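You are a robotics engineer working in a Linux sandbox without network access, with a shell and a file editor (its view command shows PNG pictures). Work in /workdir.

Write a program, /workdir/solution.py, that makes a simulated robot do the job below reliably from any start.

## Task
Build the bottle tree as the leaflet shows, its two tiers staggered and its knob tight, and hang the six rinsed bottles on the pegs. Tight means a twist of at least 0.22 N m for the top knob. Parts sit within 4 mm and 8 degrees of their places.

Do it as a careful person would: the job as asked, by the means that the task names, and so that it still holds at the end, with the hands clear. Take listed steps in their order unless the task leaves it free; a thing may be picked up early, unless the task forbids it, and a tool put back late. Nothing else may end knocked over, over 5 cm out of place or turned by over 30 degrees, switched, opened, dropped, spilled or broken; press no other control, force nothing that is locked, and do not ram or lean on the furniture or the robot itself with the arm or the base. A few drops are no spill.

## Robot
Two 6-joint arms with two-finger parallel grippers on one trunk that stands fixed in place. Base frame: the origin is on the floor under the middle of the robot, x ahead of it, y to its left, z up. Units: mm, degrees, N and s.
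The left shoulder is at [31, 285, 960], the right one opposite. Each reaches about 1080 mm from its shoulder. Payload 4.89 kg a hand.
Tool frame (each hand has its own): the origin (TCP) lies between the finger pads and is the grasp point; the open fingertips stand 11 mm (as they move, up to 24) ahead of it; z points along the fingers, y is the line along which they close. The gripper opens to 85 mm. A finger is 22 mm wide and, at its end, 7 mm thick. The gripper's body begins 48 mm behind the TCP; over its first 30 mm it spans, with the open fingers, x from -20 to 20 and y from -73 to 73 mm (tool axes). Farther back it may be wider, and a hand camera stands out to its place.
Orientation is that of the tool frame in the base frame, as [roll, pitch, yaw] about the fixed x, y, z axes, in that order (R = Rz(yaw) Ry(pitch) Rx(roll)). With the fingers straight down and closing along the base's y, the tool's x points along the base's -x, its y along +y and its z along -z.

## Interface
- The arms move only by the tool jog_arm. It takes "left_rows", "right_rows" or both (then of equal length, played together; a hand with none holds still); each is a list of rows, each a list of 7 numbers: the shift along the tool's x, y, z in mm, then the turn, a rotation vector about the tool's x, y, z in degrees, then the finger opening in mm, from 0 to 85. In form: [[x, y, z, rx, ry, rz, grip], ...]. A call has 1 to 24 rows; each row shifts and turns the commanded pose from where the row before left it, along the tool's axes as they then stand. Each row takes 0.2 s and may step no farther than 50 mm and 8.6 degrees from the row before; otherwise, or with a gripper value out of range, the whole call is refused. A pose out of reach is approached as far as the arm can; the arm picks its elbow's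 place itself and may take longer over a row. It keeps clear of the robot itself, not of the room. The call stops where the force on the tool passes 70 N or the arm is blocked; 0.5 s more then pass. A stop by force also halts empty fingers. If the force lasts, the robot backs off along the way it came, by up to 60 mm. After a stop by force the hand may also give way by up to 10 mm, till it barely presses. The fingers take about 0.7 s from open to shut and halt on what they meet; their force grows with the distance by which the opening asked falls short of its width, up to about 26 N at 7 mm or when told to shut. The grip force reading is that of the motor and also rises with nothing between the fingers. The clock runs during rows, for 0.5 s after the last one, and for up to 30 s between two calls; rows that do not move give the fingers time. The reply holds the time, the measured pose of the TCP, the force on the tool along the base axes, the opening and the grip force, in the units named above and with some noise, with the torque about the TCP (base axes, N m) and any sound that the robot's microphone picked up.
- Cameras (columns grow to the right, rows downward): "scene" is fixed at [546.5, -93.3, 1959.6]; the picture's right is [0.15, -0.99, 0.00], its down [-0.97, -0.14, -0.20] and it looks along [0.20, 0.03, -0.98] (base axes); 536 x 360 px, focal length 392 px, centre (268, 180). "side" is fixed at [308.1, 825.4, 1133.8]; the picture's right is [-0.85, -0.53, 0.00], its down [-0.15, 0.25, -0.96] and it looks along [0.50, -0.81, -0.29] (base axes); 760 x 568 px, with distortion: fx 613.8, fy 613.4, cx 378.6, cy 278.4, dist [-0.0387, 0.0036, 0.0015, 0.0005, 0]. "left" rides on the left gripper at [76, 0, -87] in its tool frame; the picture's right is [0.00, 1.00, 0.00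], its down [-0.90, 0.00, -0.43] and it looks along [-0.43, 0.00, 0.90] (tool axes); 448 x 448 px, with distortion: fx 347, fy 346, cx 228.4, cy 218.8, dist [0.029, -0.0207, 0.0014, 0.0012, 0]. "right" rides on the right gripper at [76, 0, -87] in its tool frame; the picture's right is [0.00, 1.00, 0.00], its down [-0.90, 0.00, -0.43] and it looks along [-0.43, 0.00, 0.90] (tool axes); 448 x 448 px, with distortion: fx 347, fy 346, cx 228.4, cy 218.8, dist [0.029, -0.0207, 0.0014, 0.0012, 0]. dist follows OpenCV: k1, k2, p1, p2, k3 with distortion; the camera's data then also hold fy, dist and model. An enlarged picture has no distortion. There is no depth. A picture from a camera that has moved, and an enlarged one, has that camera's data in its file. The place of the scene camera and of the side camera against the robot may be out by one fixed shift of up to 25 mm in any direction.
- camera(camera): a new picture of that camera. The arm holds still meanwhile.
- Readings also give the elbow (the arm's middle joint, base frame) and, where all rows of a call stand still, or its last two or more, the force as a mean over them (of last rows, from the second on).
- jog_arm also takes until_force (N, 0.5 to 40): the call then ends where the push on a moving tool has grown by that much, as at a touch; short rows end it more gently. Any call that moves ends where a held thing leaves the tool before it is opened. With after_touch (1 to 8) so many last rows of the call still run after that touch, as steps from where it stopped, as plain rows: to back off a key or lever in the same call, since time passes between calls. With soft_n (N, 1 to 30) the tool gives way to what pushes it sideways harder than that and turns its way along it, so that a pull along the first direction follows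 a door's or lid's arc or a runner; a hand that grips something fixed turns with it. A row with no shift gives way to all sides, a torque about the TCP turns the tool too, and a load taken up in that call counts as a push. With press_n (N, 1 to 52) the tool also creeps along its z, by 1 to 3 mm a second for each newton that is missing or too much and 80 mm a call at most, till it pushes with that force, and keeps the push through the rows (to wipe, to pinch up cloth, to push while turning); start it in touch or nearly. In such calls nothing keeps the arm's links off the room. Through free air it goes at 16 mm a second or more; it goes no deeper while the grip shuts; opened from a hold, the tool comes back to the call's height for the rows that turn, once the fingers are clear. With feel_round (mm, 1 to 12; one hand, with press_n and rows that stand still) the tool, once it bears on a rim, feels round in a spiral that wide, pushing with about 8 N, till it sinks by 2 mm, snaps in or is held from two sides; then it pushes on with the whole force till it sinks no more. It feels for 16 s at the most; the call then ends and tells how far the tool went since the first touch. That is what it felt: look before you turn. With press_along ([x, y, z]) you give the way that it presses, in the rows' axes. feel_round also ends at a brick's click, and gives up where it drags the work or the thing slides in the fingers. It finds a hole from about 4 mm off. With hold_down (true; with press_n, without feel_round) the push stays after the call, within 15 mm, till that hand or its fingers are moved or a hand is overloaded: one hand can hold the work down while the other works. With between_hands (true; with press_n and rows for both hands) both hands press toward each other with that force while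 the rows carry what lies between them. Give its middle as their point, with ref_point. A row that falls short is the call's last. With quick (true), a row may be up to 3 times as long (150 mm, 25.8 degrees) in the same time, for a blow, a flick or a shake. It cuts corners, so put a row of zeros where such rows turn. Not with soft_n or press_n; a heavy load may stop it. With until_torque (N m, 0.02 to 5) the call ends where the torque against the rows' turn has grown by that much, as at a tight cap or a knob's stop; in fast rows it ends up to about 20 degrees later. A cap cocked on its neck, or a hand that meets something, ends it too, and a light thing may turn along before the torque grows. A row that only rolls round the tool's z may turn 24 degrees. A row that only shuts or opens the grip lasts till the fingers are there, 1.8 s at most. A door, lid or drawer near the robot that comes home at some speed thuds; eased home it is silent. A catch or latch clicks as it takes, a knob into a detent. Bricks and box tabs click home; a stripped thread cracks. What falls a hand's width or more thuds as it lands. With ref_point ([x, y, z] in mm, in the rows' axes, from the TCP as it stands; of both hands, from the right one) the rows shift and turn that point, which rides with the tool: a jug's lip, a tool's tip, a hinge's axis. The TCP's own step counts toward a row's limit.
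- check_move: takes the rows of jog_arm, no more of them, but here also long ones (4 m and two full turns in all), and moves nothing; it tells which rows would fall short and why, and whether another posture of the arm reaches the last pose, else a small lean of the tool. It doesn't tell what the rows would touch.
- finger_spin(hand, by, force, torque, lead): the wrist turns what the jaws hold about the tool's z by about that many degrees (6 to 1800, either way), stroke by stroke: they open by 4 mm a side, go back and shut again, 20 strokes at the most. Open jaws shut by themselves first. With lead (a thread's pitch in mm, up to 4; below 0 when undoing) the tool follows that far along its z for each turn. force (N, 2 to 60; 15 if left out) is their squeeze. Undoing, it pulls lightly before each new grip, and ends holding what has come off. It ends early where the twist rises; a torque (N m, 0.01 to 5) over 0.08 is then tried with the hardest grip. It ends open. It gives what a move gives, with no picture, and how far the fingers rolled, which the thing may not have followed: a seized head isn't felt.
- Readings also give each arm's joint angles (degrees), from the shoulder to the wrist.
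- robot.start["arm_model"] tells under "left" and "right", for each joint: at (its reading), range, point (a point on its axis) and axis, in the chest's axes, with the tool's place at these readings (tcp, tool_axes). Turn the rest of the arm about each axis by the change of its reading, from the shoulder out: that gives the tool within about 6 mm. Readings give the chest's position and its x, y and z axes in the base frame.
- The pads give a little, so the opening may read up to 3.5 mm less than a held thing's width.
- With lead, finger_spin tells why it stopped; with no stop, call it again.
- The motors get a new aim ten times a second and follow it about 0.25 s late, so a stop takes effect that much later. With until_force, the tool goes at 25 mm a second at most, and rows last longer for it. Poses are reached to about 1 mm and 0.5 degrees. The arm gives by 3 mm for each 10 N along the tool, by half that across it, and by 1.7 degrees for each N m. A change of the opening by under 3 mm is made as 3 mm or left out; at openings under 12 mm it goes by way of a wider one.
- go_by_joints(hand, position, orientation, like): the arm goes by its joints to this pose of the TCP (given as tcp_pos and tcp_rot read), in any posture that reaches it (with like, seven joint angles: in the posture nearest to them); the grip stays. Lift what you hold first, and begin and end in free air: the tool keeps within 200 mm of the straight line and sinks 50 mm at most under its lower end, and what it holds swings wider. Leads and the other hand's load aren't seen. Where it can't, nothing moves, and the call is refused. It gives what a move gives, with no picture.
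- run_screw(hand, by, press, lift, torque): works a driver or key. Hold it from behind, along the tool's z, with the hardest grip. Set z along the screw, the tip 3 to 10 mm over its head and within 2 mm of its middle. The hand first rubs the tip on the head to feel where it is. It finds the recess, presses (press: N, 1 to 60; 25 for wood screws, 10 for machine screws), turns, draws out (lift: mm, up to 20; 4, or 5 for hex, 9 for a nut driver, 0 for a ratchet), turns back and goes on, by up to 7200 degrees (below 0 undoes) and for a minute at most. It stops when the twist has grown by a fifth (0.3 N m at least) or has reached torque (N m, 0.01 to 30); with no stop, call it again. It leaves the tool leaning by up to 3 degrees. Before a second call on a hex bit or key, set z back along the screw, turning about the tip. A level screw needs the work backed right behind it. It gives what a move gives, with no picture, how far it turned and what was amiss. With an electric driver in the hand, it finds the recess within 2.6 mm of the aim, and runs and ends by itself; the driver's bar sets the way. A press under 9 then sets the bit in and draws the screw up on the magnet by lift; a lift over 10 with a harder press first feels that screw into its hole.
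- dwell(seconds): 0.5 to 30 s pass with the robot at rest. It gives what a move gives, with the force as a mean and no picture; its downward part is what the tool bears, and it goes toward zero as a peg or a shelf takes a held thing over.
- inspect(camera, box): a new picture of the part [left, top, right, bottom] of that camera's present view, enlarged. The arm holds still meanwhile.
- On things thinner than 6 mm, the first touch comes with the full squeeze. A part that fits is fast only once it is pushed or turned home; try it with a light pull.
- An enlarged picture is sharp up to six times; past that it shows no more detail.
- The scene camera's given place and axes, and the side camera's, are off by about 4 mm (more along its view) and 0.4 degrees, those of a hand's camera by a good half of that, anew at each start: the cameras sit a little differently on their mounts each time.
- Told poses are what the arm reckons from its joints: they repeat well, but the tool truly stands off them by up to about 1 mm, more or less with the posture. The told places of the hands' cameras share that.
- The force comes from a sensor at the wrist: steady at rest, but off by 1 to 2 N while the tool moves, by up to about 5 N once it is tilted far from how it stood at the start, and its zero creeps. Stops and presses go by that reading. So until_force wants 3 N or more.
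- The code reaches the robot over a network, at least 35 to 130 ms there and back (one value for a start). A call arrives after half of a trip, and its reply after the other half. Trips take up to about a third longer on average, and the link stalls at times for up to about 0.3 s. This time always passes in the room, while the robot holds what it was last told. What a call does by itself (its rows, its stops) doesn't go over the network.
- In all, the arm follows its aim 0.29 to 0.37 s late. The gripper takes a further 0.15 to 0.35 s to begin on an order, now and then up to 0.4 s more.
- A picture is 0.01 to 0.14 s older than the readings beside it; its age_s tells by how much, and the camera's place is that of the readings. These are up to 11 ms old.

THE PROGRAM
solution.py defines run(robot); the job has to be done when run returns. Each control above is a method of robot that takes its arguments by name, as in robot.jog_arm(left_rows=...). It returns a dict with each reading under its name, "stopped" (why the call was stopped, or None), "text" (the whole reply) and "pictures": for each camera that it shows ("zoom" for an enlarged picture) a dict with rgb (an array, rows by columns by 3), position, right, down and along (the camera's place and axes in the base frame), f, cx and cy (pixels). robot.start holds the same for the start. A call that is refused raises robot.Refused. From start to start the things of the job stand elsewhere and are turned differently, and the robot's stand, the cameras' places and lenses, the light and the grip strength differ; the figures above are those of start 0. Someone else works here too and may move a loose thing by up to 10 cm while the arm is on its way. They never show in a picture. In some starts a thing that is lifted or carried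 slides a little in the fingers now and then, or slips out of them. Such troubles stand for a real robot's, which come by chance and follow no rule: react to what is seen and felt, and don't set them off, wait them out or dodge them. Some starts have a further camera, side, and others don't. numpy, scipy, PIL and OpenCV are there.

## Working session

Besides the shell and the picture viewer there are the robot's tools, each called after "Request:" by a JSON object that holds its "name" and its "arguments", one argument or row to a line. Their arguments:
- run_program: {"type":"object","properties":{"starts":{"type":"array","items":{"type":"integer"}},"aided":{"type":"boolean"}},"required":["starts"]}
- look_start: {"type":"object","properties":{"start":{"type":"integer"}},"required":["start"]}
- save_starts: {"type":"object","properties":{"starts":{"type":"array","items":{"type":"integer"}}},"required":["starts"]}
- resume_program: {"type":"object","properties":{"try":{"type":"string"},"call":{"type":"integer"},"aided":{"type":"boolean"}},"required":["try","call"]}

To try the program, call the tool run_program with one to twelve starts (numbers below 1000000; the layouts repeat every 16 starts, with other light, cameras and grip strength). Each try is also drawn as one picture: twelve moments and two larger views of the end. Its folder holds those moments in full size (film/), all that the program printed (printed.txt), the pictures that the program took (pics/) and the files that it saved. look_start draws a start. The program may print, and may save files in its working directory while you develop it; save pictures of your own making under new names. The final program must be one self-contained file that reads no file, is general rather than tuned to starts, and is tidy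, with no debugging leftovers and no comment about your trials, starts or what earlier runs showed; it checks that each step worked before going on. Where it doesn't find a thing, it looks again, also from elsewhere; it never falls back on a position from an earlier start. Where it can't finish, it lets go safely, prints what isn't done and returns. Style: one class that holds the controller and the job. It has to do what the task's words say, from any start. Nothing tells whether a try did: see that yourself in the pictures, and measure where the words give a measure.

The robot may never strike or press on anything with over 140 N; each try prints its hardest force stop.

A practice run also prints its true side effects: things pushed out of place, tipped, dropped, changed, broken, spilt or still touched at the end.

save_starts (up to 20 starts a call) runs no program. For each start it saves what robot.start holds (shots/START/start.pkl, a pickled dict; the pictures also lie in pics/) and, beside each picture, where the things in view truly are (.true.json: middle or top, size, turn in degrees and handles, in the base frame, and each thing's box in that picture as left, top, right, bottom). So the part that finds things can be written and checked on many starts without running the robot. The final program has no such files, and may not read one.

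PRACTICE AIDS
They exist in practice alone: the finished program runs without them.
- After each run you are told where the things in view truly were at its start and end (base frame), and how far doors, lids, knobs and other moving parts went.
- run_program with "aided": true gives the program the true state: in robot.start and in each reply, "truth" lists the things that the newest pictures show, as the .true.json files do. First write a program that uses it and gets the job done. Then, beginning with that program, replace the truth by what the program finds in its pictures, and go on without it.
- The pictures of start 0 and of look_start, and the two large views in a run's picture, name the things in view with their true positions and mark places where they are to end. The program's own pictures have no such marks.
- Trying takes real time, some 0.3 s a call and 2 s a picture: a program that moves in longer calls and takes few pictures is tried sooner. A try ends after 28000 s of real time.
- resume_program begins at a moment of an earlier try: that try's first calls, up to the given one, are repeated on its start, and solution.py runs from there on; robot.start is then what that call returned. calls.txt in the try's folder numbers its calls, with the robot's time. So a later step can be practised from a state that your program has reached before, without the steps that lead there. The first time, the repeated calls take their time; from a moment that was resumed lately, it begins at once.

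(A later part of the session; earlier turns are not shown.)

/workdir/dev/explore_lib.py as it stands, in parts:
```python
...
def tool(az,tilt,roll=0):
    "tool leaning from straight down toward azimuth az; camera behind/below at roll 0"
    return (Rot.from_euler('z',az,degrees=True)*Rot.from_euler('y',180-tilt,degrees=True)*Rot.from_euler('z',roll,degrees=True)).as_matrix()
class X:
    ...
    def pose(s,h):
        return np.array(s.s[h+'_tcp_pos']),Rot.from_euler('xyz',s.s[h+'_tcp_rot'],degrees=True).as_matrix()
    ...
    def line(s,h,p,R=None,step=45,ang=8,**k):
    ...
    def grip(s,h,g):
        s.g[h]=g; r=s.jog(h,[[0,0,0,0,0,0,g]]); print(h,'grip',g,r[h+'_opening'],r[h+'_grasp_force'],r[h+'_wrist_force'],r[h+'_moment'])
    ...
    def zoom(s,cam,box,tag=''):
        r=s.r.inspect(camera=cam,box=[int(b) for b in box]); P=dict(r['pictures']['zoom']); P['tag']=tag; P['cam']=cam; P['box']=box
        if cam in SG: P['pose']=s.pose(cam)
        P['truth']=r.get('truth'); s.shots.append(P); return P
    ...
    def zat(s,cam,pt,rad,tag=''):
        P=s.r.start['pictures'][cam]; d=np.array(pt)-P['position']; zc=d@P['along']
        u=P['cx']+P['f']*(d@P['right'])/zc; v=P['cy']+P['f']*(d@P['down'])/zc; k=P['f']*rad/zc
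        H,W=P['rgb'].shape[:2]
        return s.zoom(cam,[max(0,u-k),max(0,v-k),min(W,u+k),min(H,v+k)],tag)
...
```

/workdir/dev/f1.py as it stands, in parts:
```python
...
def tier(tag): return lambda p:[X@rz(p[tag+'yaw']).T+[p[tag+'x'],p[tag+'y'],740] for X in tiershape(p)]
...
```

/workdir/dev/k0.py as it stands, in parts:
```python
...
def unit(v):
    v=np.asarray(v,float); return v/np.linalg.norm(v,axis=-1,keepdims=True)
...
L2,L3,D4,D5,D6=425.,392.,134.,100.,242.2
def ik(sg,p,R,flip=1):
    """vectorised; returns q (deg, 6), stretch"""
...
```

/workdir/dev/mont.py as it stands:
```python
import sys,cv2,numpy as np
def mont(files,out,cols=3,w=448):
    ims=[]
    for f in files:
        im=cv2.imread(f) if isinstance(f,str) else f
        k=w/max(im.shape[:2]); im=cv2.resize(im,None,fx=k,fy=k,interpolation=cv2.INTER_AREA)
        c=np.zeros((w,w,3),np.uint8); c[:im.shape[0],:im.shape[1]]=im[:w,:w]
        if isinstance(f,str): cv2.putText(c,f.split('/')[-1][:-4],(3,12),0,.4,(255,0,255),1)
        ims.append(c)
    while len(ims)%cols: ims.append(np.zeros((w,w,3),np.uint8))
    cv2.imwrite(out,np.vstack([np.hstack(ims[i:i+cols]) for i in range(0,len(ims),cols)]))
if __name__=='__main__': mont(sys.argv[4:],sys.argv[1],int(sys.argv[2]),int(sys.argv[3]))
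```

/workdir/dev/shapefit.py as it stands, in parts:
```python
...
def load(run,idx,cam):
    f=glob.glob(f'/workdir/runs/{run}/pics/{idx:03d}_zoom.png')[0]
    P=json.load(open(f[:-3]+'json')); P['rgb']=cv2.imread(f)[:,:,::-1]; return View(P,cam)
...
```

View /tmp/a.png

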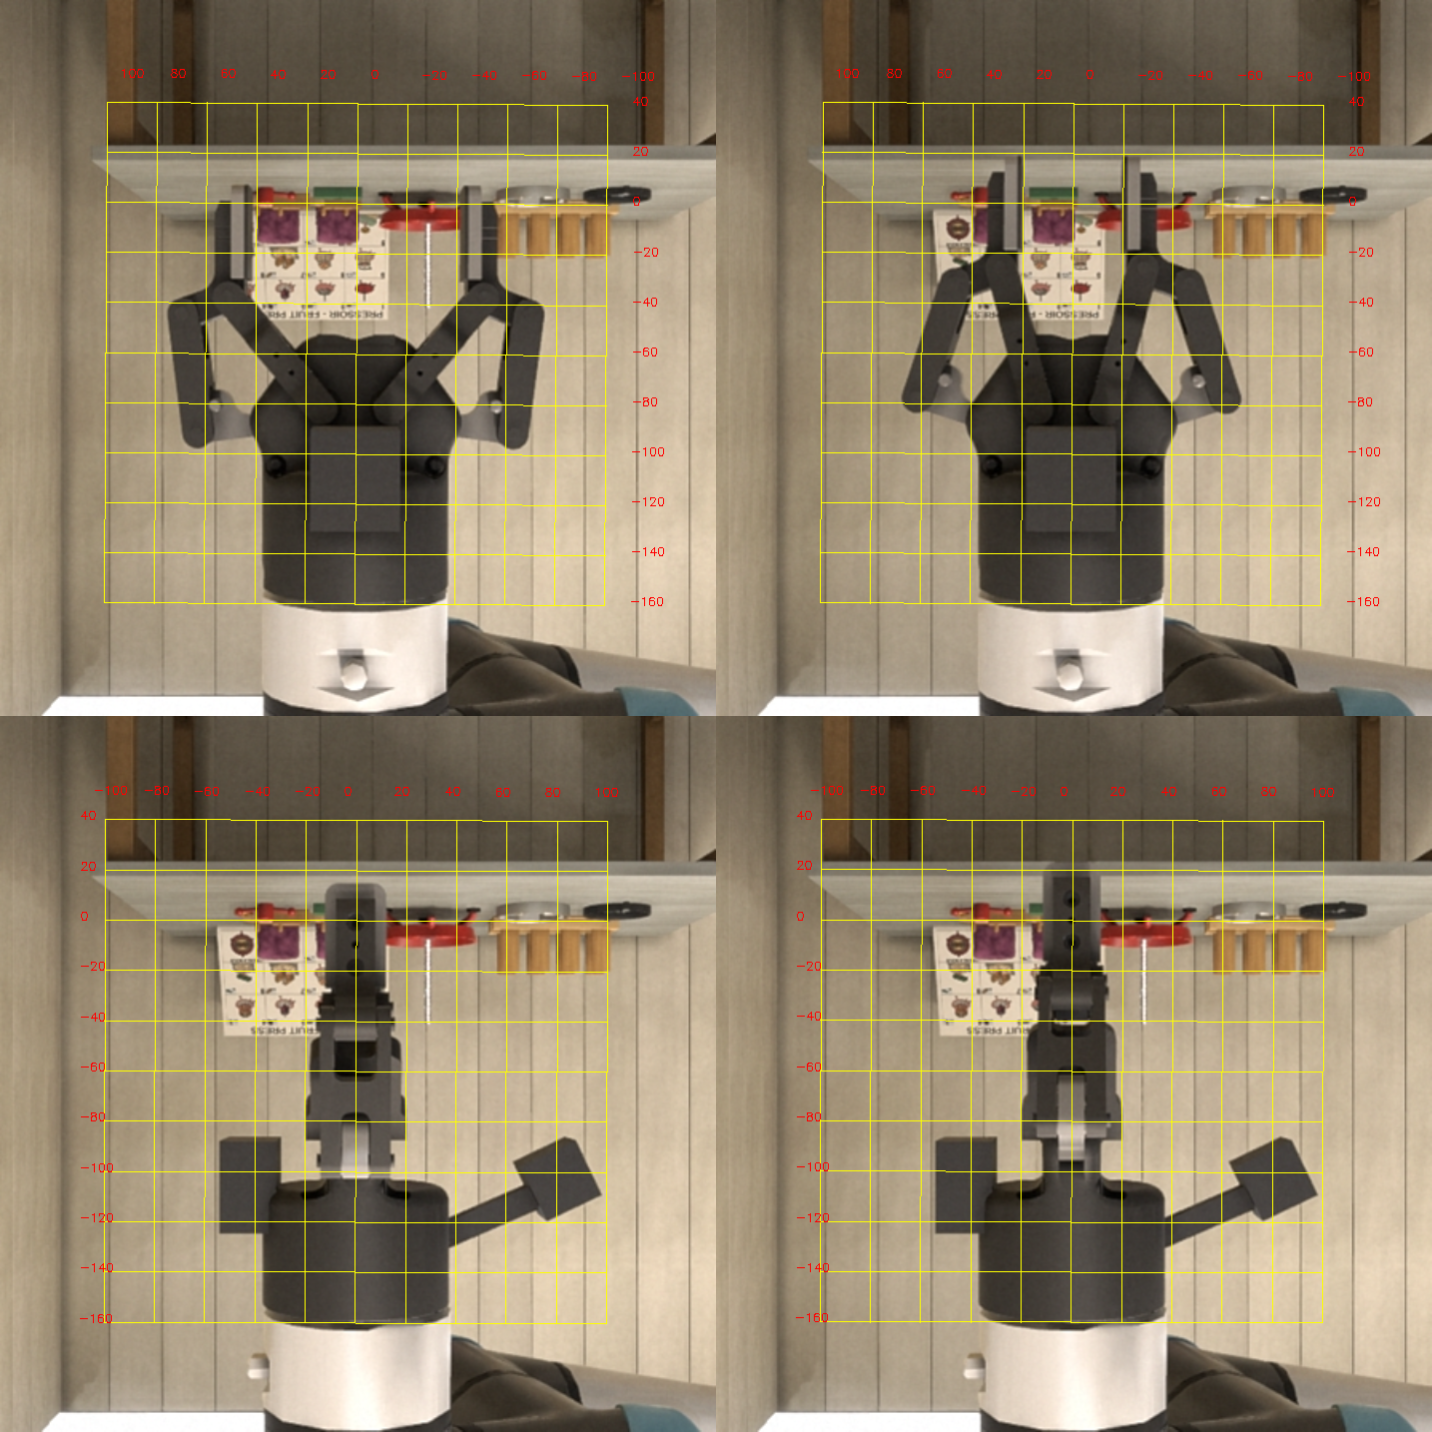

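View /tmp/b.png

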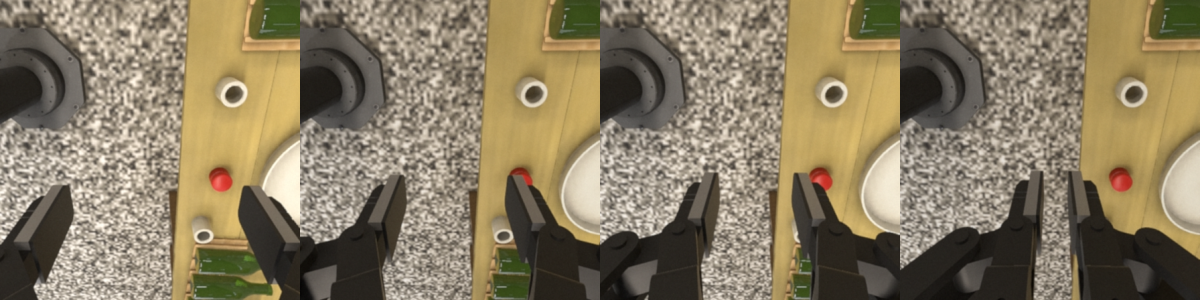

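```bash
cd /workdir
cd dev && cat > plan0.py <<'E'
from kin import *
import json,itertools,time
def rz(d): return Rot.from_euler('z',d,degrees=True).as_matrix()
def grip_spheres(g):
    tip=22-11*(g/85)**3; S=[]
    for sy in(-1,1):
        for x in(-7,0,7):
            S+=[(x,sy*(g/2+3.5),tip-4,4)]
        for x in(-4.5,4.5):
            S+=[(x,sy*(g/2+6.5),tip-z,7) for z in(13,22,31,40)]
        for x in(-6,6):
            S+=[(x,sy*(g/2+16),tip-48,9),(x,sy*(g/2+26),tip-52,9)]
            S+=[(x,sy*((g/2+26)*(1-t)+(58+g/14)*t),(tip-52)*(1-t)+(-72-g/4)*t,9) for t in(.33,.67,1)]
        for x in(-11,11):
            S+=[(x,sy*((g/2+6)*(1-t)+13*t),(tip-44)*(1-t)-82*t,9) for t in(.25,.5,.75)]
        S+=[(0,sy*14,-71,19),(0,sy*26,-90,20)]
        S+=[(-45,sy*8,z,13) for z in(-96,-115)]+[(80,sy*8,-103,20)]
    S+=[(55,0,-117,9)]+[(0,0,z,43) for z in(-128,-160,-195)]+[(0,0,-242,47),(0,0,-262,45)]
    return np.array(S,float)
def arm_spheres(sg,q):
    q=np.radians(q); a=-sg*q[...,0]; u=np.stack([np.cos(a),np.sin(a),0*a],-1); n=np.stack([-np.sin(a),np.cos(a),0*a],-1)*sg; Z=np.array([0,0,1.])
    d=lambda t:np.sin(t)[...,None]*u+np.cos(t)[...,None]*Z
    el=np.array([60,420*sg,960])+L2*d(q[...,1]); w1=el+L3*d(q[...,1]+q[...,2]); w=d(q[...,1]+q[...,2]-q[...,3]+np.pi/2); w2=w1-D4*n
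    P=[el+(w1-el)*t-7*n for t in(.4,.55,.7,.85,1)]+[w1+12*n,w1-70*n,w2,w2-25*w,w2+50*w]
    return np.stack(P,-2),np.array([45]*5+[45,45,45,45,45.])
def sdf(P,obs):
    a,ax,h,r0,t=obs[:,:3],obs[:,3:6],obs[:,6],obs[:,7],obs[:,8]
    s=P@ax.T-(a*ax).sum(1); rho=np.sqrt(np.maximum((P*P).sum(-1)[...,None]-2*P@a.T+(a*a).sum(1)-s*s,0))
    d1=abs(rho-r0)-t; d2=abs(s-h/2)-h/2
    return (np.hypot(np.maximum(d1,0),np.maximum(d2,0))+np.minimum(np.maximum(d1,d2),0)).min(-1)
def cyl(a,ax,h,r,r0=0): return [*a,*ax,h,r0,r]
Z=np.array([0,0,1.]); PEG=np.array([np.sin(np.radians(38)),0,np.cos(np.radians(38))])
def pegs(c,yaw): return [(c+rz(yaw+120*k)@[50,0,34],rz(yaw+120*k)@PEG) for k in range(3)]
def tier_obs(c,yaw):
    o=[cyl(c,Z,36,22)]
    for p,d in pegs(c,yaw): o+=[cyl(p,d,78,6.5),cyl(p-30*d,d,30,14)]
    return o
def bottle_obs(m,a): return [cyl(m,a,60,14),cyl(m+55*a,a,15,22),cyl(m+70*a,a,120,27)]
def check(sg,p,R,g,obs,flip=1):
    q,d=ik(sg,p,R,flip)
    lim=np.minimum.reduce([812-d,(q[...,3]+66)*2,(273-q[...,3])*2,(abs(q[...,4])-12)*2,(168-abs(q[...,4]))*2,(173-abs(q[...,5]))*2,(162-q[...,2])*2])
    S=grip_spheres(g); cl=np.full(len(p),-99.); ok=lim>-40
    P=p[ok,None]+S[:,:3]@R[ok].transpose(0,2,1); A,r=arm_spheres(sg,q[ok]); P=np.concatenate([P,A],1); r=np.r_[S[:,3],r]
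    if ok.any(): cl[ok]=(np.minimum(sdf(P,np.array(obs)),P[...,2]-740)-r).min(1)
    return lim,cl,q
def grasp(s,al,side):
    "tool in bottle frame (z axis to the bottom, x up)"
    a=np.radians(al); z=np.array([-np.cos(a),0,-np.sin(a)]); x=side*np.array([np.sin(a),0,-np.cos(a)])
    return np.array([0,0,s])-5*z,np.stack([x,np.cross(z,x),z],1)
if __name__=='__main__':
  for st in range(16):
    T=json.load(open(f'../shots/{st}/pics/000_scene.true.json'))['things']
    b=[t for t in T if 'base' in t['name']][0]; B=np.array(b['centre'][:2]+[740.])
    bots=[(np.array(t['centre'])+95*rz(t['yaw']+90)[:,0],-rz(t['yaw']+90)[:,0]) for t in T if 'wine' in t['name']]
    bots.sort(key=lambda b:b[0][1])
    print('start',st,B)
    for opt in(0,60):
        y=b['yaw']+opt
        obs=[cyl(B,Z,28,3,122),cyl(B,Z,207,20)]+tier_obs(B+62*Z,y)+tier_obs(B+138*Z,y+60)
        out=[]
        for lev in(0,1):
          for c,d in sorted(pegs(B+(62+76*lev)*Z,y+60*lev),key=lambda p:-p[0][0]):
            best={}
            for sg in(1,-1):
                m,a=bots[3 if sg>0 else 2]; Rb=np.stack([Z,np.cross(a,Z),a],1)
                G=[(s,al,side) for s in(90,105,120,135) for al in range(-30,61,15) for side in(1,-1)]
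                gp,gR=map(np.array,zip(*[grasp(*g) for g in G]))
                others=sum([bottle_obs(*bb) for bb in bots if bb[0] is not m],[])
                lim,cl,_=check(sg,m+gp@Rb.T,Rb@gR,66,others); _,cl2,_=check(sg,m+gp@Rb.T,Rb@gR,66,bottle_obs(m,a))
                okg=np.where((lim>10)&(cl>2)&(cl2>2))[0]
                u=unit(Z-d*d[2]); Rp=np.stack([u,np.cross(d,u),d],1)
                C=[(i,ro) for i in okg for ro in range(-180,180,15)]
                RR=np.array([Rp@rz(ro) for i,ro in C]); I=[i for i,ro in C]
                p=c+np.einsum('kij,kj->ki',RR,gp[I]); R=RR@gR[I]
                l1,c1,q=check(sg,p+88*d,R,54,obs); l2,c2,_=check(sg,p,R,66,obs); l3,c3,_=check(sg,p-55*R[:,:,2],R,66,obs)
                L=np.minimum.reduce([l1,l2,l3]); Cc=np.minimum.reduce([c1,c2,c3]); sc=np.minimum(L,Cc*3); k=sc.argmax()
                best[sg]=(round(sc[k]),G[I[k]],C[k][1])
            out.append(f"{'LU'[lev]}{np.degrees(np.arctan2(d[1],d[0])):.0f}:{best[1][0]}/{best[-1][0]}"+(str(max(best.values())[1:]) if d[0]>.4 else ''))
            obs=obs+bottle_obs(c,d)
        print('  ',' '.join(out))
E
time python3 plan0.py
```

```text
start 0 [888. -59. 740.]
   L34:20/-9((135, 15, -1), -60) L-86:-2/80 L154:43/93 U-26:-48/32((90, 0, -1), 15) U94:107/76 U-146:100/62
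   L-26:-72/20((135, 0, -1), 15) L94:85/49 L-146:97/69 U34:30/1((120, 0, -1), -45) U-86:16/101 U154:43/93
start 1 [880. -64. 740.]
   L37:33/-7((120, 15, 1), -60) L-83:-7/80 L157:58/84 U-23:-39/29((90, 0, -1), 15) U97:109/76 U-143:107/72
   L-23:-37/26((135, 0, -1), 15) L97:134/66 L-143:140/69 U37:42/9((120, 0, 1), -45) U-83:15/96 U157:74/84
start 2 [866. -71. 740.]
   L27:14/2((120, 15, -1), -60) L-93:17/84 L147:80/93 U-33:-66/43((90, 0, -1), 15) U87:111/73 U-153:126/59
   L-33:-44/34((120, 15, -1), 15) L87:114/49 L-153:126/69 U27:30/5((120, 0, -1), -45) U-93:38/114 U147:80/95
start 3 [874.  -5. 740.]
   L35:27/-20((135, 0, -1), -75) L-85:21/83 L155:63/91 U-25:-16/30((90, 0, -1), 30) U95:107/63 U-145:99/64
   L-25:-25/12((135, 0, -1), 15) L95:84/44 L-145:100/64 U35:43/-10((90, 0, -1), -30) U-85:49/107 U155:45/90
start 4 [881.  15. 740.]
   L35:27/-35((135, 0, -1), -75) L-85:24/84 L155:60/89 U-25:-14/32((90, 0, -1), 30) U95:109/59 U-145:101/63
   L-25:-23/6((120, 15, -1), 60) L95:84/42 L-145:102/63 U35:41/-26((90, 0, -1), -30) U-85:53/109 U155:46/89
start 5 [865.   1. 740.]
   L27:21/-15((135, 0, -1), -15) L-93:41/84 L147:59/103 U-33:-8/40((90, 0, -1), 30) U87:112/61 U-153:90/49
   L-33:-14/27((135, 0, -1), 75) L87:84/28 L-153:90/61 U27:33/-10((90, 0, -1), -30) U-93:64/110 U147:59/103
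start 6 [886. -44. 740.]
   L-52:-36/54 L68:106/14 L-172:81/69 U8:4/2((90, -15, -1), -30) U-112:76/103 U128:97/110
   L8:-23/-12((120, 0, -1), 15) L-112:89/103 L128:86/84 U-52:-31/65 U68:91/40 U-172:94/60
start 7 [873. -34. 740.]
   L25:9/-8((120, 15, -1), -60) L-95:34/84 L145:59/103 U-35:-28/41((90, 0, -1), 15) U85:112/61 U-155:90/58
   L-35:-38/28((135, 0, -1), 15) L85:84/35 L-155:90/68 U25:33/-2((90, 0, -1), -30) U-95:53/111 U145:59/103
start 8 [878. -39. 740.]
   L-53:-29/54 L67:106/17 L-173:77/69 U7:6/3((105, -15, -1), -30) U-113:79/101 U127:94/112
   L7:-16/-10((135, 0, -1), 15) L-113:100/101 L127:89/84 U-53:-20/68 U67:98/39 U-173:93/66
start 9 [849. -66. 740.]
   L1:-12/4((135, 0, -1), 0) L-119:71/89 L121:79/84 U-59:-4/76 U61:74/41 U-179:77/79
   L-59:-14/74 L61:69/28 L-179:69/80 U1:12/7((105, -15, -1), -30) U-119:93/94 U121:79/111
start 10 [866.  -6. 740.]
   L28:19/-13((135, 15, -1), -30) L-92:40/84 L148:59/101 U-32:-10/39((90, 0, -1), 30) U88:115/63 U-152:93/58
   L-32:-18/27((135, 0, -1), 75) L88:84/36 L-152:93/59 U28:35/-9((90, 0, -1), -30) U-92:63/112 U148:59/101
start 11 [901. -59. 740.]
   L41:28/-13((120, 15, -1), -75) L-79:-20/80 L161:59/80 U-19:-297/22((105, -15, -1), 30) U101:103/77 U-139:110/71
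   L-19:-74/1((135, 0, -1), 15) L101:95/62 L-139:87/71 U41:34/-4((135, 0, -1), -60) U-79:2/89 U161:41/78
start 12 [881.  55. 740.]
   L21:20/-41((135, 0, -1), -15) L-99:69/92 L141:115/89 U-39:10/44((120, 0, -1), 45) U81:94/16 U-159:110/43
   L-39:-8/27((135, 0, -1), 75) L81:94/-9 L-159:119/63 U21:27/-36((90, 0, -1), -15) U-99:76/106 U141:100/109
start 13 [820.  45. 740.]
   L35:54/-8((120, 15, -1), -15) L-85:62/84 L155:118/94 U-25:13/43((90, 0, -1), 15) U95:139/66 U-145:128/59
   L-25:14/28((135, 0, -1), 15) L95:139/39 L-145:128/63 U35:55/3((90, 15, -1), -15) U-85:74/115 U155:98/95
start 14 [862.   2. 740.]
   L33:28/-13((135, 0, -1), -15) L-87:31/84 L153:64/91 U-27:-6/33((90, 0, -1), 30) U93:110/65 U-147:103/59
   L-27:-11/22((135, 0, -1), 15) L93:84/41 L-147:103/59 U33:40/-7((90, 0, -1), -30) U-87:61/112 U153:53/91
start 15 [879. -50. 740.]
   L28:17/-8((120, 15, 1), -60) L-92:26/84 L148:74/94 U-32:-67/40((90, 0, -1), 15) U88:110/66 U-152:104/59
   L-32:-37/28((135, 0, -1), 15) L88:127/39 L-152:119/59 U28:28/-3((120, 0, 1), -45) U-92:39/115 U148:77/94
real	0m16.397s
user	0m13.697s
sys	0m2.796s
```

```bash
cd /workdir/dev && cat > e3.py <<'E'
Z=np.array([0,0,1.])
def rz(d): return Rot.from_euler('z',d,degrees=True).as_matrix()
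def run(robot):
    x=X(robot)
    def F(h,tag):
        x.s=robot.dwell(seconds=1); print(tag,x.s[h+'_wrist_force'],x.s[h+'_moment'],x.s[h+'_opening'],x.s[h+'_grasp_force'])
    def tr(names=('base','tier','sleeve','knob')):
        r=robot.camera(camera='side'); print('   ',[(t['name'][:8],t['centre'],t['yaw'],t['tilt']) for t in r['truth'] if any(n in t['name'] for n in names)])
    def fine(h,p,R):
        x.line(h,p,R); x.line(h,p,R)
    def pick(h,p,R,g):
        x.g[h]=g
        x.line(h,p-R[:,2]*50+60*Z,R); x.line(h,p-R[:,2]*50,R); fine(h,p,R); F(h,'before'); x.grip(h,0); x.line(h,p+40*Z,R); F(h,'lifted')
    B=np.array([820,45,740.])
    x.line('left',np.array([500,400,1050.]))
    def sleeve(h,S,z,az0,az):
        R=tool(az0,50); p=np.array([*S,765.]); pick(h,p,R,70)
        x.line(h,p+220*Z); R=tool(az,50); fine(h,B+(25+193)*Z,R); x.zoom(h,[0,0,448,448]); x.zat('side',B+190*Z,100)
        x.line(h,B+(25+z-4)*Z,R,step=10,until_force=5); print(x.s[h+'_tcp_pos'])
        x.grip(h,60); x.line(h,x.pose(h)[0]-R[:,2]*70); x.line(h,x.pose(h)[0]+150*Z); tr()
    def tier(h,hub,pa,z,pb):
        R=tool(pa+180,38); o=np.array([50+45*.6157,0,34+45*.788]); p=np.array([*hub,740.])+rz(pa)@o
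        pick(h,p,R,35); x.line(h,p+220*Z); R=tool(pb+180,38); p=B+rz(pb)@o; fine(h,p+193*Z,R); x.zoom(h,[0,0,448,448]); x.zat('side',B+190*Z,130)
        x.line(h,p+(z-4)*Z,R,step=10,until_force=5); print(x.s[h+'_tcp_pos'],p+z*Z)
        x.grip(h,35); x.line(h,x.pose(h)[0]-R[:,2]*70); x.line(h,x.pose(h)[0]+100*Z); tr()
    sleeve('right',(642,-71),22,20,25)
    x.line('right',np.array([750,-150,1050.]),tool(0,38))
    tier('right',(935,-221),150,62,215)
    sleeve('right',(641,48),98,20,-25)
    x.line('right',np.array([550,-350,1050.]),tool(0,10))
    tier('left',(952,382),237,138,155)
    x.zat('side',B+170*Z,60)
E
cat k0.py explore_lib.py e3.py > ../solution.py
```

```text
(no output)
```

Request:
{"name": "run_program", "arguments": {
  "starts": [13],
  "aided": true
}}

```text
start 13: the program ran to its end; ended at 114 s after 76 calls; force stops 0; side effects: none; picture: runs/005_start13/film.png
truly, at the start (base frame, mm): bottle tree base middle [820.0, 45.0, 834.0], turned -85.0 degrees; spacer sleeve middle [641.0, 48.0, 760.0], turned -176.0 degrees; peg tier middle [975.0, 381.0, 789.0], turned -3.0 degrees; small wine bottle middle [739.0, 467.0, 773.0], turned -84.0 degrees; small wine bottle middle [748.0, 380.0, 773.0], turned -84.0 degrees; small wine bottle middle [756.0, 292.0, 773.0], turned -84.0 degrees; spacer sleeve middle [642.0, -71.0, 760.0], turned 0.0 degrees; peg tier middle [935.0, -244.0, 789.0], turned -90.0 degrees; small wine bottle middle [732.0, -200.0, 773.0], turned -92.0 degrees; small wine bottle middle [729.0, -288.0, 773.0], turned -92.0 degrees; small wine bottle middle [726.0, -376.0, 773.0], turned -92.0 degrees; top knob middle [1016.0, 91.0, 756.0], turned 64.0 degrees; bottle cradle middle [691.0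, -289.0, 746.0], turned -92.0 degrees; bottle cradle middle [710.0, 374.0, 746.0], turned -84.0 degrees
truly, at the end (base frame, mm): bottle tree base middle [820.0, 45.0, 834.0], turned -85.0 degrees; spacer sleeve middle [820.0, 45.0, 858.0], turned 139.0 degrees; peg tier middle [934.0, 323.0, 789.0], turned -3.0 degrees; small wine bottle middle [739.0, 467.0, 773.0], turned -84.0 degrees; small wine bottle middle [748.0, 380.0, 773.0], turned -84.0 degrees; small wine bottle middle [756.0, 292.0, 773.0], turned -84.0 degrees; spacer sleeve middle [820.0, 46.0, 782.0], turned 5.0 degrees; peg tier middle [841.0, 36.0, 851.0], turned -25.0 degrees; small wine bottle middle [732.0, -200.0, 773.0], turned -92.0 degrees; small wine bottle middle [729.0, -288.0, 773.0], turned -92.0 degrees; small wine bottle middle [726.0, -376.0, 773.0], turned -92.0 degrees; top knob middle [1016.0, 91.0, 756.0], turned 64.0 degrees; bottle cradle middle [691.0, -289.0, 746.0], turned -92.0 degrees
.35] t 85.2
    [('bottle t', [820.0, 45.0, 834.0], -85.0, 0), ('spacer s', [820.0, 45.0, 858.0], 139.0, 0), ('peg tier', [975.0, 381.0, 789.0], -3.0, 0), ('spacer s', [820.0, 46.0, 782.0], 5.0, 0), ('peg tier', [841.0, 36.0, 851.0], -25.0, 0), ('top knob', [1016.0, 91.0, 756.0], 64.0, 0)]
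right err [ 0.1 -0.4 -0.5] [ 0.3  -0.3   0.15] q [-8.5, -5.7, 0.0, 112.4, 116.9, 88.1, -8.5] F [-0.6, 1.0, 0.3] [-0.16, -0.04, -0.03] t 88.3
left err [-0.2  0.9 -0.2] [-0.09 -0.13  0.08] q [8.9, 50.7, 0.0, 63.5, 131.9, 124.2, 60.5] F [-2.8, -0.2, -0.3] [0.09, -0.3, -0.2] t 91.3
left err [ 0.7 -0.   0.8] [-0.09 -0.13  0.08] q [8.9, 54.8, 0.0, 65.1, 137.6, 124.2, 60.6] F [-2.3, -0.1, 0.0] [0.06, -0.23, -0.15] t 92.5
left err [-0.6  0.5 -0.4] [0.26 0.21 0.15] q [7.0, 59.2, 0.0, 63.2, 141.1, 123.9, 58.2] F [-1.9, -0.5, -0.1] [0.11, -0.19, -0.11] t 93.7
left err [ 0.  -0.3 -0.2] [-0.09 -0.13 -0.42] q [6.9, 59.1, 0.0, 63.6, 142.1, 123.4, 57.6] F [-2.2, -0.3, 0.0] [0.1, -0.23, -0.13] t 94.7
before [-2.6, -0.2, -0.2] [0.1, -0.29, -0.16] 35.2 0.1
left grip 0 0.0 26.8 [-2.5, -0.3, 0.0] [0.1, -0.27, -0.15]
left err [ 0.1  0.2 -0.5] [-0.09 -0.13  0.08] q [6.9, 56.1, 0.0, 62.9, 138.0, 123.5, 58.2] F [-2.0, -0.3, 0.0] [0.1, -0.22, -0.14] t 98.9
lifted [-2.0, -0.5, -0.3] [0.14, -0.23, -0.15] 0.0 26.9
left err [ 0.7 -0.2  0.5] [0. 0. 0.] q [6.9, 46.7, 0.0, 52.6, 118.3, 123.5, 58.2] F [-1.9, -0.7, -0.3] [0.18, -0.2, -0.1] t 102.3
left err [ 0.6 -0.2 -0.1] [0.13 0.27 0.1 ] q [14.3, 27.1, 0.0, 94.3, 158.6, 83.5, -8.4] F [-0.7, 0.2, 0.5] [-0.01, 0.0, 0.01] t 105.3
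left err [0.2 0.7 0.1] [-0.02  0.34  0.08] q [14.2, 27.0, 0.0, 94.4, 158.6, 83.4, -8.4] F [-0.4, 0.3, 0.6] [-0.01, 0.02, 0.02] t 106.3
left err [ 0.1 -0.5 -0.2] [-0.04 -0.09  0.1 ] q [14.3, 31.8, 0.0, 97.6, 167.0, 83.5, -8.4] F [-0.4, 0.3, 0.5] [-0.03, 0.01, 0.0] t 109.7
[749.7, 77.3, 943.3] [749.57399395  77.84018596 947.46      ]
left grip 35 34.8 0.0 [-0.2, 0.3, 0.7] [-0.02, 0.05, 0.0]
left err [-0.  -0.1  0.2] [-0.04 -0.09  0.  ] q [13.5, 22.4, 0.0, 102.7, 162.7, 83.0, -9.0] F [-0.8, 0.1, 0.5] [0.0, -0.05, 0.03] t 112.5
left err [-1.1  0.1  0.3] [0.04 0.09 0.  ] q [13.6, 15.8, 0.0, 95.1, 148.5, 83.1, -9.0] F [-1.0, 0.0, 0.4] [0.02, -0.03, 0.04] t 113.8
    [('bottle t', [820.0, 45.0, 834.0], -85.0, 0), ('spacer s', [820.0, 45.0, 858.0], 139.0, 0), ('peg tier', [934.0, 323.0, 789.0], -3.0, 0), ('spacer s', [820.0, 46.0, 782.0], 5.0, 0), ('peg tier', [841.0, 36.0, 851.0], -25.0, 0), ('top knob', [1016.0, 91.0, 756.0], 64.0, 0)]
```

```bash
cd /workdir; sed 's/ q \[[^]]*\]//' runs/005_start13/printed.txt | cut -c1-420 | grep -v '^\(right\|left\) err \[ *-\?[01]\.[0-9]* *-\?[01]\.[0-9]* *-\?[01]\.[0-9]* *\]'
```

```text
before [-1.3, 4.2, 1.3] [-0.52, 0.02, -0.49] 70.4 0.0
right grip 0 39.2 37.1 [-1.4, 4.5, 1.2] [-0.53, -0.01, -0.5]
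lifted [-1.2, 3.5, -0.4] [-0.39, -0.1, -0.38] 39.2 37.5
STOP stopped in row 18 (right hand): the force on the tool changed by as much as was asked; the commanded pose now lies on the row's line, as far along as the tool got
right err [ 0.  -0.9  4.8] [ 0.3  -0.19  0.03] F [-0.5, 2.9, 1.6] [-0.42, 0.03, -0.34] t 26.7
[820.0, 44.1, 787.8]
right grip 60 60.7 0.2 [-1.0, 3.2, 0.5] [-0.39, -0.04, -0.36]
    [('bottle t', [820.0, 45.0, 834.0], -85.0, 0), ('spacer s', [641.0, 48.0, 760.0], -176.0, 0), ('peg tier', [975.0, 381.0, 789.0], -3.0, 0), ('spacer s', [820.0, 46.0, 782.0], 5.0, 0), ('peg tier', [935.0, -244.0, 789.0], -90.0, 0), ('top knob', [1016.0, 91.0, 756.0], 64.0, 0)]
before [-0.6, 3.4, 2.1] [-0.32, 0.09, -0.22] 34.8 0.0
right grip 0 13.2 37.9 [-0.6, 3.2, 2.3] [-0.3, 0.1, -0.18]
lifted [0.2, 2.6, 0.7] [-0.21, 0.2, -0.21] 13.2 38.0
STOP stopped in row 14 (right hand): the force on the tool changed by as much as was asked; the commanded pose now lies on the row's line, as far along as the tool got
right err [-0.  -0.6  2.3] [ 0.34 -0.62  0.14] F [-0.6, 2.2, 1.0] [-0.33, -0.01, -0.2] t 55.7
[756.3, -0.2, 869.8] [7.56346562e+02 4.29382649e-01 8.71460000e+02]
right grip 35 34.8 0.1 [-0.1, 2.2, 0.1] [-0.32, 0.01, -0.15]
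    [('bottle t', [820.0, 45.0, 834.0], -85.0, 0), ('spacer s', [641.0, 48.0, 760.0], -176.0, 0), ('peg tier', [975.0, 381.0, 789.0], -3.0, 0), ('spacer s', [820.0, 46.0, 782.0], 5.0, 0), ('peg tier', [841.0, 36.0, 851.0], -25.0, 0), ('top knob', [1016.0, 91.0, 756.0], 64.0, 0)]
before [-0.5, 3.2, 0.9] [-0.4, 0.07, -0.33] 70.0 0.1
right grip 0 38.5 37.5 [-0.3, 3.2, 1.0] [-0.38, 0.09, -0.31]
lifted [-0.1, 3.5, -0.1] [-0.41, 0.03, -0.36] 38.5 37.6
right err [-0.2  0.   2. ] [ 0.08 -0.59  0.08] F [-0.7, 3.7, 1.7] [-0.29, 0.15, -0.32] t 74.8
STOP stopped in row 10 (right hand): the force on the tool changed by as much as was asked; the commanded pose now lies on the row's line, as far along as the tool got
right err [ 0.2 -0.2  4. ] [ 0.06 -0.03 -0.02] F [0.1, 3.2, 3.9] [-0.22, 0.31, -0.3] t 80.9
[820.2, 44.8, 863.0]
right grip 60 60.5 0.2 [-0.2, 3.6, 2.5] [-0.26, 0.23, -0.32]
    [('bottle t', [820.0, 45.0, 834.0], -85.0, 0), ('spacer s', [820.0, 45.0, 858.0], 139.0, 0), ('peg tier', [975.0, 381.0, 789.0], -3.0, 0), ('spacer s', [820.0, 46.0, 782.0], 5.0, 0), ('peg tier', [841.0, 36.0, 851.0], -25.0, 0), ('top knob', [1016.0, 91.0, 756.0], 64.0, 0)]
before [-2.6, -0.2, -0.2] [0.1, -0.29, -0.16] 35.2 0.1
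left grip 0 0.0 26.8 [-2.5, -0.3, 0.0] [0.1, -0.27, -0.15]
lifted [-2.0, -0.5, -0.3] [0.14, -0.23, -0.15] 0.0 26.9
[749.7, 77.3, 943.3] [749.57399395  77.84018596 947.46      ]
left grip 35 34.8 0.0 [-0.2, 0.3, 0.7] [-0.02, 0.05, 0.0]
    [('bottle t', [820.0, 45.0, 834.0], -85.0, 0), ('spacer s', [820.0, 45.0, 858.0], 139.0, 0), ('peg tier', [934.0, 323.0, 789.0], -3.0, 0), ('spacer s', [820.0, 46.0, 782.0], 5.0, 0), ('peg tier', [841.0, 36.0, 851.0], -25.0, 0), ('top knob', [1016.0, 91.0, 756.0], 64.0, 0)]
```

View /workdir/runs/005_start13/film.png

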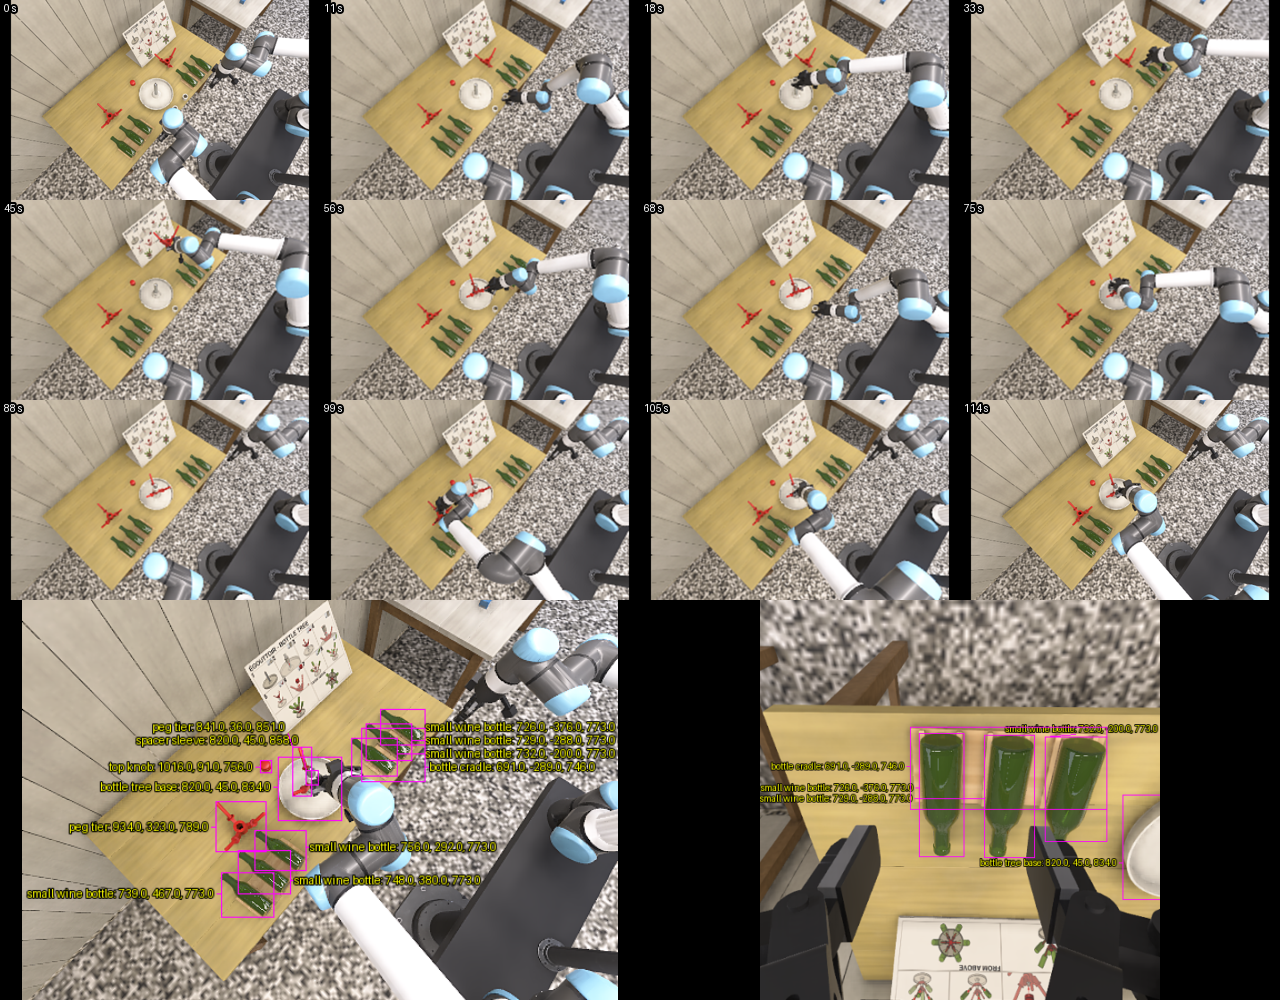

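```bash
cd /workdir/dev && tail -3 ../runs/005_start13/calls.txt; python3 - <<'E'
s=open('e3.py').read()
head=s.split("    x.line('left',np.array([500,400,1050.]))")[0]+s.split("    x.line('left',np.array([500,400,1050.]))")[1].split("    sleeve('right',(642")[0]
open('e3h.py','w').write(head)
E
cat e3h.py > e4.py; cat >> e4.py <<'E'
    x.s=robot.dwell(seconds=.5); x.g['left']=35
    x.zat=lambda *a:None
    tier('left',(911,324),237,138,155)
    h='left'
    R=tool(-20,35); p=np.array([1016,91,740+20.]); x.g[h]=70
    x.line(h,np.array([950,200,1050.]),tool(-50,35)); R=tool(-50,35)
    x.line(h,p-R[:,2]*50+60*Z,R); x.line(h,p-R[:,2]*50,R); fine(h,p,R); x.grip(h,0); x.line(h,p+280*Z,R)
    x.line(h,np.array([700,50,1100.]),tool(-80,100))
    x.line('right',np.array([600,-300,1000.]),tool(60,60))
    x.line('right',np.array([650,-150,1000.]),tool(75,90)); x.zoom('right',[0,0,448,448])
    x.line('right',np.array([550,-350,1050.]),tool(0,10))
    R=tool(-25,35); x.line(h,B+250*Z,R); fine(h,B+(20+192)*Z,R); x.zoom(h,[0,0,448,448])
    x.line(h,B+(20+170)*Z,R,step=2,until_force=4); print(x.s[h+'_tcp_pos']); tr(('knob',)); x.zoom(h,[0,0,448,448])
    x.grip(h,60); tr(('knob',)); x.zoom(h,[0,0,448,448])
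    x.line(h,x.pose(h)[0]-R[:,2]*70); tr(('knob',))
    R=tool(-25,0); x.line(h,B+260*Z,R); fine(h,B+(188+22)*Z,R)
    for i in range(3):
        r=robot.finger_spin(hand=h,by=720,lead=1.5,torque=0.3); print(r['text'].split('right_tcp_pos')[0], r['text'].split('chest axes')[1]); tr(('knob','base','tier'))
E
cat k0.py explore_lib.py e4.py > ../solution.py
```

```text
74 113.8 s jog_arm
75 114.0 s camera
76 114.1 s inspect
```

Request:
{"name": "resume_program", "arguments": {
  "try": "005_start13",
  "call": 76,
  "aided": true
}}

```text
start 13: the program ran to its end; ended at 347 s after 51 calls; force stops 0; side effects: none; picture: runs/006_start13/film.png
truly, at the start (base frame, mm): bottle tree base middle [820.0, 45.0, 834.0], turned -85.0 degrees; spacer sleeve middle [641.0, 48.0, 760.0], turned -176.0 degrees; peg tier middle [975.0, 381.0, 789.0], turned -3.0 degrees; small wine bottle middle [739.0, 467.0, 773.0], turned -84.0 degrees; small wine bottle middle [748.0, 380.0, 773.0], turned -84.0 degrees; small wine bottle middle [756.0, 292.0, 773.0], turned -84.0 degrees; spacer sleeve middle [642.0, -71.0, 760.0], turned 0.0 degrees; peg tier middle [935.0, -244.0, 789.0], turned -90.0 degrees; small wine bottle middle [732.0, -200.0, 773.0], turned -92.0 degrees; small wine bottle middle [729.0, -288.0, 773.0], turned -92.0 degrees; small wine bottle middle [726.0, -376.0, 773.0], turned -92.0 degrees; top knob middle [1016.0, 91.0, 756.0], turned 64.0 degrees; bottle cradle middle [691.0, -289.0, 746.0], turned -92.0 degrees; bottle cradle middle [710.0, 374.0, 746.0], turned -84.0 degrees
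truly, at the end (base frame, mm): bottle tree base middle [819.0, 45.0, 834.0], turned -86.0 degrees; spacer sleeve middle [820.0, 45.0, 858.0], turned 139.0 degrees; peg tier middle [822.0, 22.0, 927.0], turned -85.0 degrees; small wine bottle middle [739.0, 467.0, 773.0], turned -84.0 degrees; small wine bottle middle [748.0, 380.0, 773.0], turned -84.0 degrees; small wine bottle middle [756.0, 292.0, 773.0], turned -84.0 degrees; spacer sleeve middle [820.0, 46.0, 782.0], turned 5.0 degrees; peg tier middle [841.0, 35.0, 851.0], turned -26.0 degrees; small wine bottle middle [732.0, -200.0, 773.0], turned -92.0 degrees; small wine bottle middle [729.0, -288.0, 773.0], turned -92.0 degrees; small wine bottle middle [726.0, -376.0, 773.0], turned -92.0 degrees; top knob middle [819.0, 45.0, 930.0], turned 86.0 degrees; bottle cradle middle [691.0, -289.0, 746.0], turned -92.0 degrees; bottle cradle middle [710.0, 374.0, 746.0], turned -84.0 degrees
0 60.5 0.0 [-0.8, 0.7, 0.9] [-0.07, 0.0, 0.0]
    [('top knob', [819.0, 45.0, 939.0], 89.0, 0)]
left err [-0.   0.2 -0.4] [-0.07  0.03 -0.06] q [15.0, 31.6, 0.0, 85.0, 151.1, 84.3, -8.0] F [-0.3, 0.0, 0.1] [0.0, 0.0, 0.01] t 174.2
    [('top knob', [819.0, 45.0, 939.0], 89.0, 0)]
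left err [-0.1 -0.4  0.1] [-0.04 -0.09 -0.1 ] q [17.2, 54.5, 0.0, 30.4, 85.0, 90.0, -7.9] F [-0.3, 0.3, 0.5] [-0.03, 0.0, 0.01] t 176.2
left err [ 0.1 -0.2  0.8] [-0.04 -0.09 -0.1 ] q [17.2, 54.2, 0.0, 38.1, 92.4, 90.0, -7.9] F [-0.7, -0.2, 1.0] [0.02, -0.08, 0.02] t 177.4
left err [ 0.1 -0.2 -0.6] [-0.04 -0.09 -0.1 ] q [17.2, 54.2, 0.0, 38.3, 92.6, 90.0, -7.9] F [-0.4, 0.2, 1.3] [-0.03, -0.04, 0.03] t 178.4
clock: 234.8
left_tcp_pos: [819.4, 45.0, 947.6]
left_tcp_rot: [-180.0, -0.2, 155.5]
left_wrist_force: [-0.4, 0.5, 0.6]
left_mean force: [-0.63, 0.34, 0.69]
left_moment: [-0.06, -0.03, 0.0]
left_opening: 59.6
left_grasp_force: 0.1
left_joint angles: [17.2, 54.4, 0.0, 38.2, 92.4, 90.1, -7.3]
left_elbow: [388.1, 311.1, 1206.9]
 : [[1.0, 0.0, 0.0], [0.0, 1.0, 0.0], [0.0, 0.0, 1.0]]
fingers rolled: 720.0
strokes: 6
    [('bottle t', [819.0, 45.0, 834.0], -86.0, 0), ('peg tier', [822.0, 22.0, 927.0], -85.0, 0), ('peg tier', [841.0, 35.0, 851.0], -26.0, 0), ('top knob', [819.0, 45.0, 936.0], 88.0, 0)]
clock: 290.0
left_tcp_pos: [819.3, 44.9, 944.5]
left_tcp_rot: [179.6, -0.8, 156.3]
left_wrist_force: [-0.6, 0.1, 0.3]
left_mean force: [-0.42, 0.12, 0.23]
left_moment: [-0.01, -0.07, 0.01]
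left_opening: 58.3
left_grasp_force: 0.1
left_joint angles: [17.3, 54.9, 0.0, 37.5, 91.7, 90.5, -6.3]
left_elbow: [389.9, 310.1, 1203.9]
 : [[1.0, 0.0, 0.0], [0.0, 1.0, 0.0], [0.0, 0.0, 1.0]]
fingers rolled: 720.0
strokes: 6
    [('bottle t', [819.0, 45.0, 834.0], -86.0, 0), ('peg tier', [822.0, 22.0, 927.0], -85.0, 0), ('peg tier', [841.0, 35.0, 851.0], -26.0, 0), ('top knob', [819.0, 45.0, 933.0], 88.0, 0)]
clock: 346.8
left_tcp_pos: [819.4, 44.8, 943.2]
left_tcp_rot: [179.1, -1.1, 156.3]
left_wrist_force: [-0.4, -0.4, 0.1]
left_mean force: [-0.66, -0.4, 0.13]
left_moment: [0.06, -0.04, -0.01]
left_opening: 58.3
left_grasp_force: 0.1
left_joint angles: [17.5, 55.3, 0.0, 36.9, 91.2, 91.0, -6.2]
left_elbow: [391.1, 307.9, 1202.0]
 : [[1.0, 0.0, 0.0], [0.0, 1.0, 0.0], [0.0, 0.0, 1.0]]
fingers rolled: 720.0
strokes: 6
    [('bottle t', [819.0, 45.0, 834.0], -86.0, 0), ('peg tier', [822.0, 22.0, 927.0], -85.0, 0), ('peg tier', [841.0, 35.0, 851.0], -26.0, 0), ('top knob', [819.0, 45.0, 930.0], 86.0, 0)]
```

```bash
cd /workdir; sed 's/ q \[[^]]*\]//' runs/006_start13/printed.txt | cut -c1-300 | head -42 | grep -v '^\(right\|left\) err \[ *-\?[01]\.[0-9]* *-\?[01]\.[0-9]* *-\?[01]\.[0-9]* *\]'; python3 dev/mont.py /tmp/a.png 3 448 $(ls runs/005_start13/pics/*zoom.png | head -6) $(ls runs/006_start13/pics/*zoom.png | tail -5) $(ls runs/005_start13/pics/*zoom.png | tail -1); tail -1 runs/006_start13/calls.txt
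```

```text
before [-2.5, -0.5, 0.1] [0.14, -0.27, -0.15] 34.8 0.1
left grip 0 13.2 38.0 [-2.6, -0.8, 0.3] [0.18, -0.24, -0.12]
lifted [-2.1, -0.2, -1.1] [0.03, -0.18, -0.15] 13.2 38.2
STOP stopped in row 6 (left hand): the force on the tool changed by as much as was asked; the commanded pose now lies on the row's line, as far along as the tool got
left err [ 0.5 -0.4  4. ] [ 0.   -0.55  0.19] F [-0.7, 0.0, 2.2] [0.0, 0.05, 0.02] t 136.6
[750.1, 77.4, 947.5] [749.57399395  77.84018596 947.46      ]
left grip 35 34.8 0.0 [-0.5, 0.1, 1.3] [0.04, 0.07, 0.03]
    [('bottle t', [820.0, 45.0, 834.0], -85.0, 0), ('spacer s', [820.0, 46.0, 858.0], 139.0, 0), ('peg tier', [822.0, 22.0, 927.0], -85.0, 0), ('spacer s', [820.0, 46.0, 782.0], 5.0, 0), ('peg tier', [841.0, 35.0, 851.0], -26.0, 0), ('top knob', [1016.0, 91.0, 756.0], 64.0, 0)]
left grip 0 39.6 37.3 [0.0, -0.7, 7.9] [0.05, 0.16, -0.01]
left err [ -1.   -0.8 -44.4] [ 0.  -0.   0.1] F [0.0, 0.3, 0.9] [0.01, 0.08, 0.0] t 152.7
STOP stopped in row 4 (left hand): the force on the tool changed by as much as was asked; the commanded pose now lies on the row's line, as far along as the tool got
left err [ 0.  -0.3 17.9] [-0.03  0.13  0.14] F [-1.2, 0.0, 1.4] [0.03, -0.02, 0.05] t 171.1
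[820.0, 44.7, 947.9]
    [('top knob', [819.0, 45.0, 939.0], 89.0, 0)]
left grip 60 60.5 0.0 [-0.8, 0.7, 0.9] [-0.07, 0.0, 0.0]
    [('top knob', [819.0, 45.0, 939.0], 89.0, 0)]
    [('top knob', [819.0, 45.0, 939.0], 89.0, 0)]
127 347.0 s camera
```

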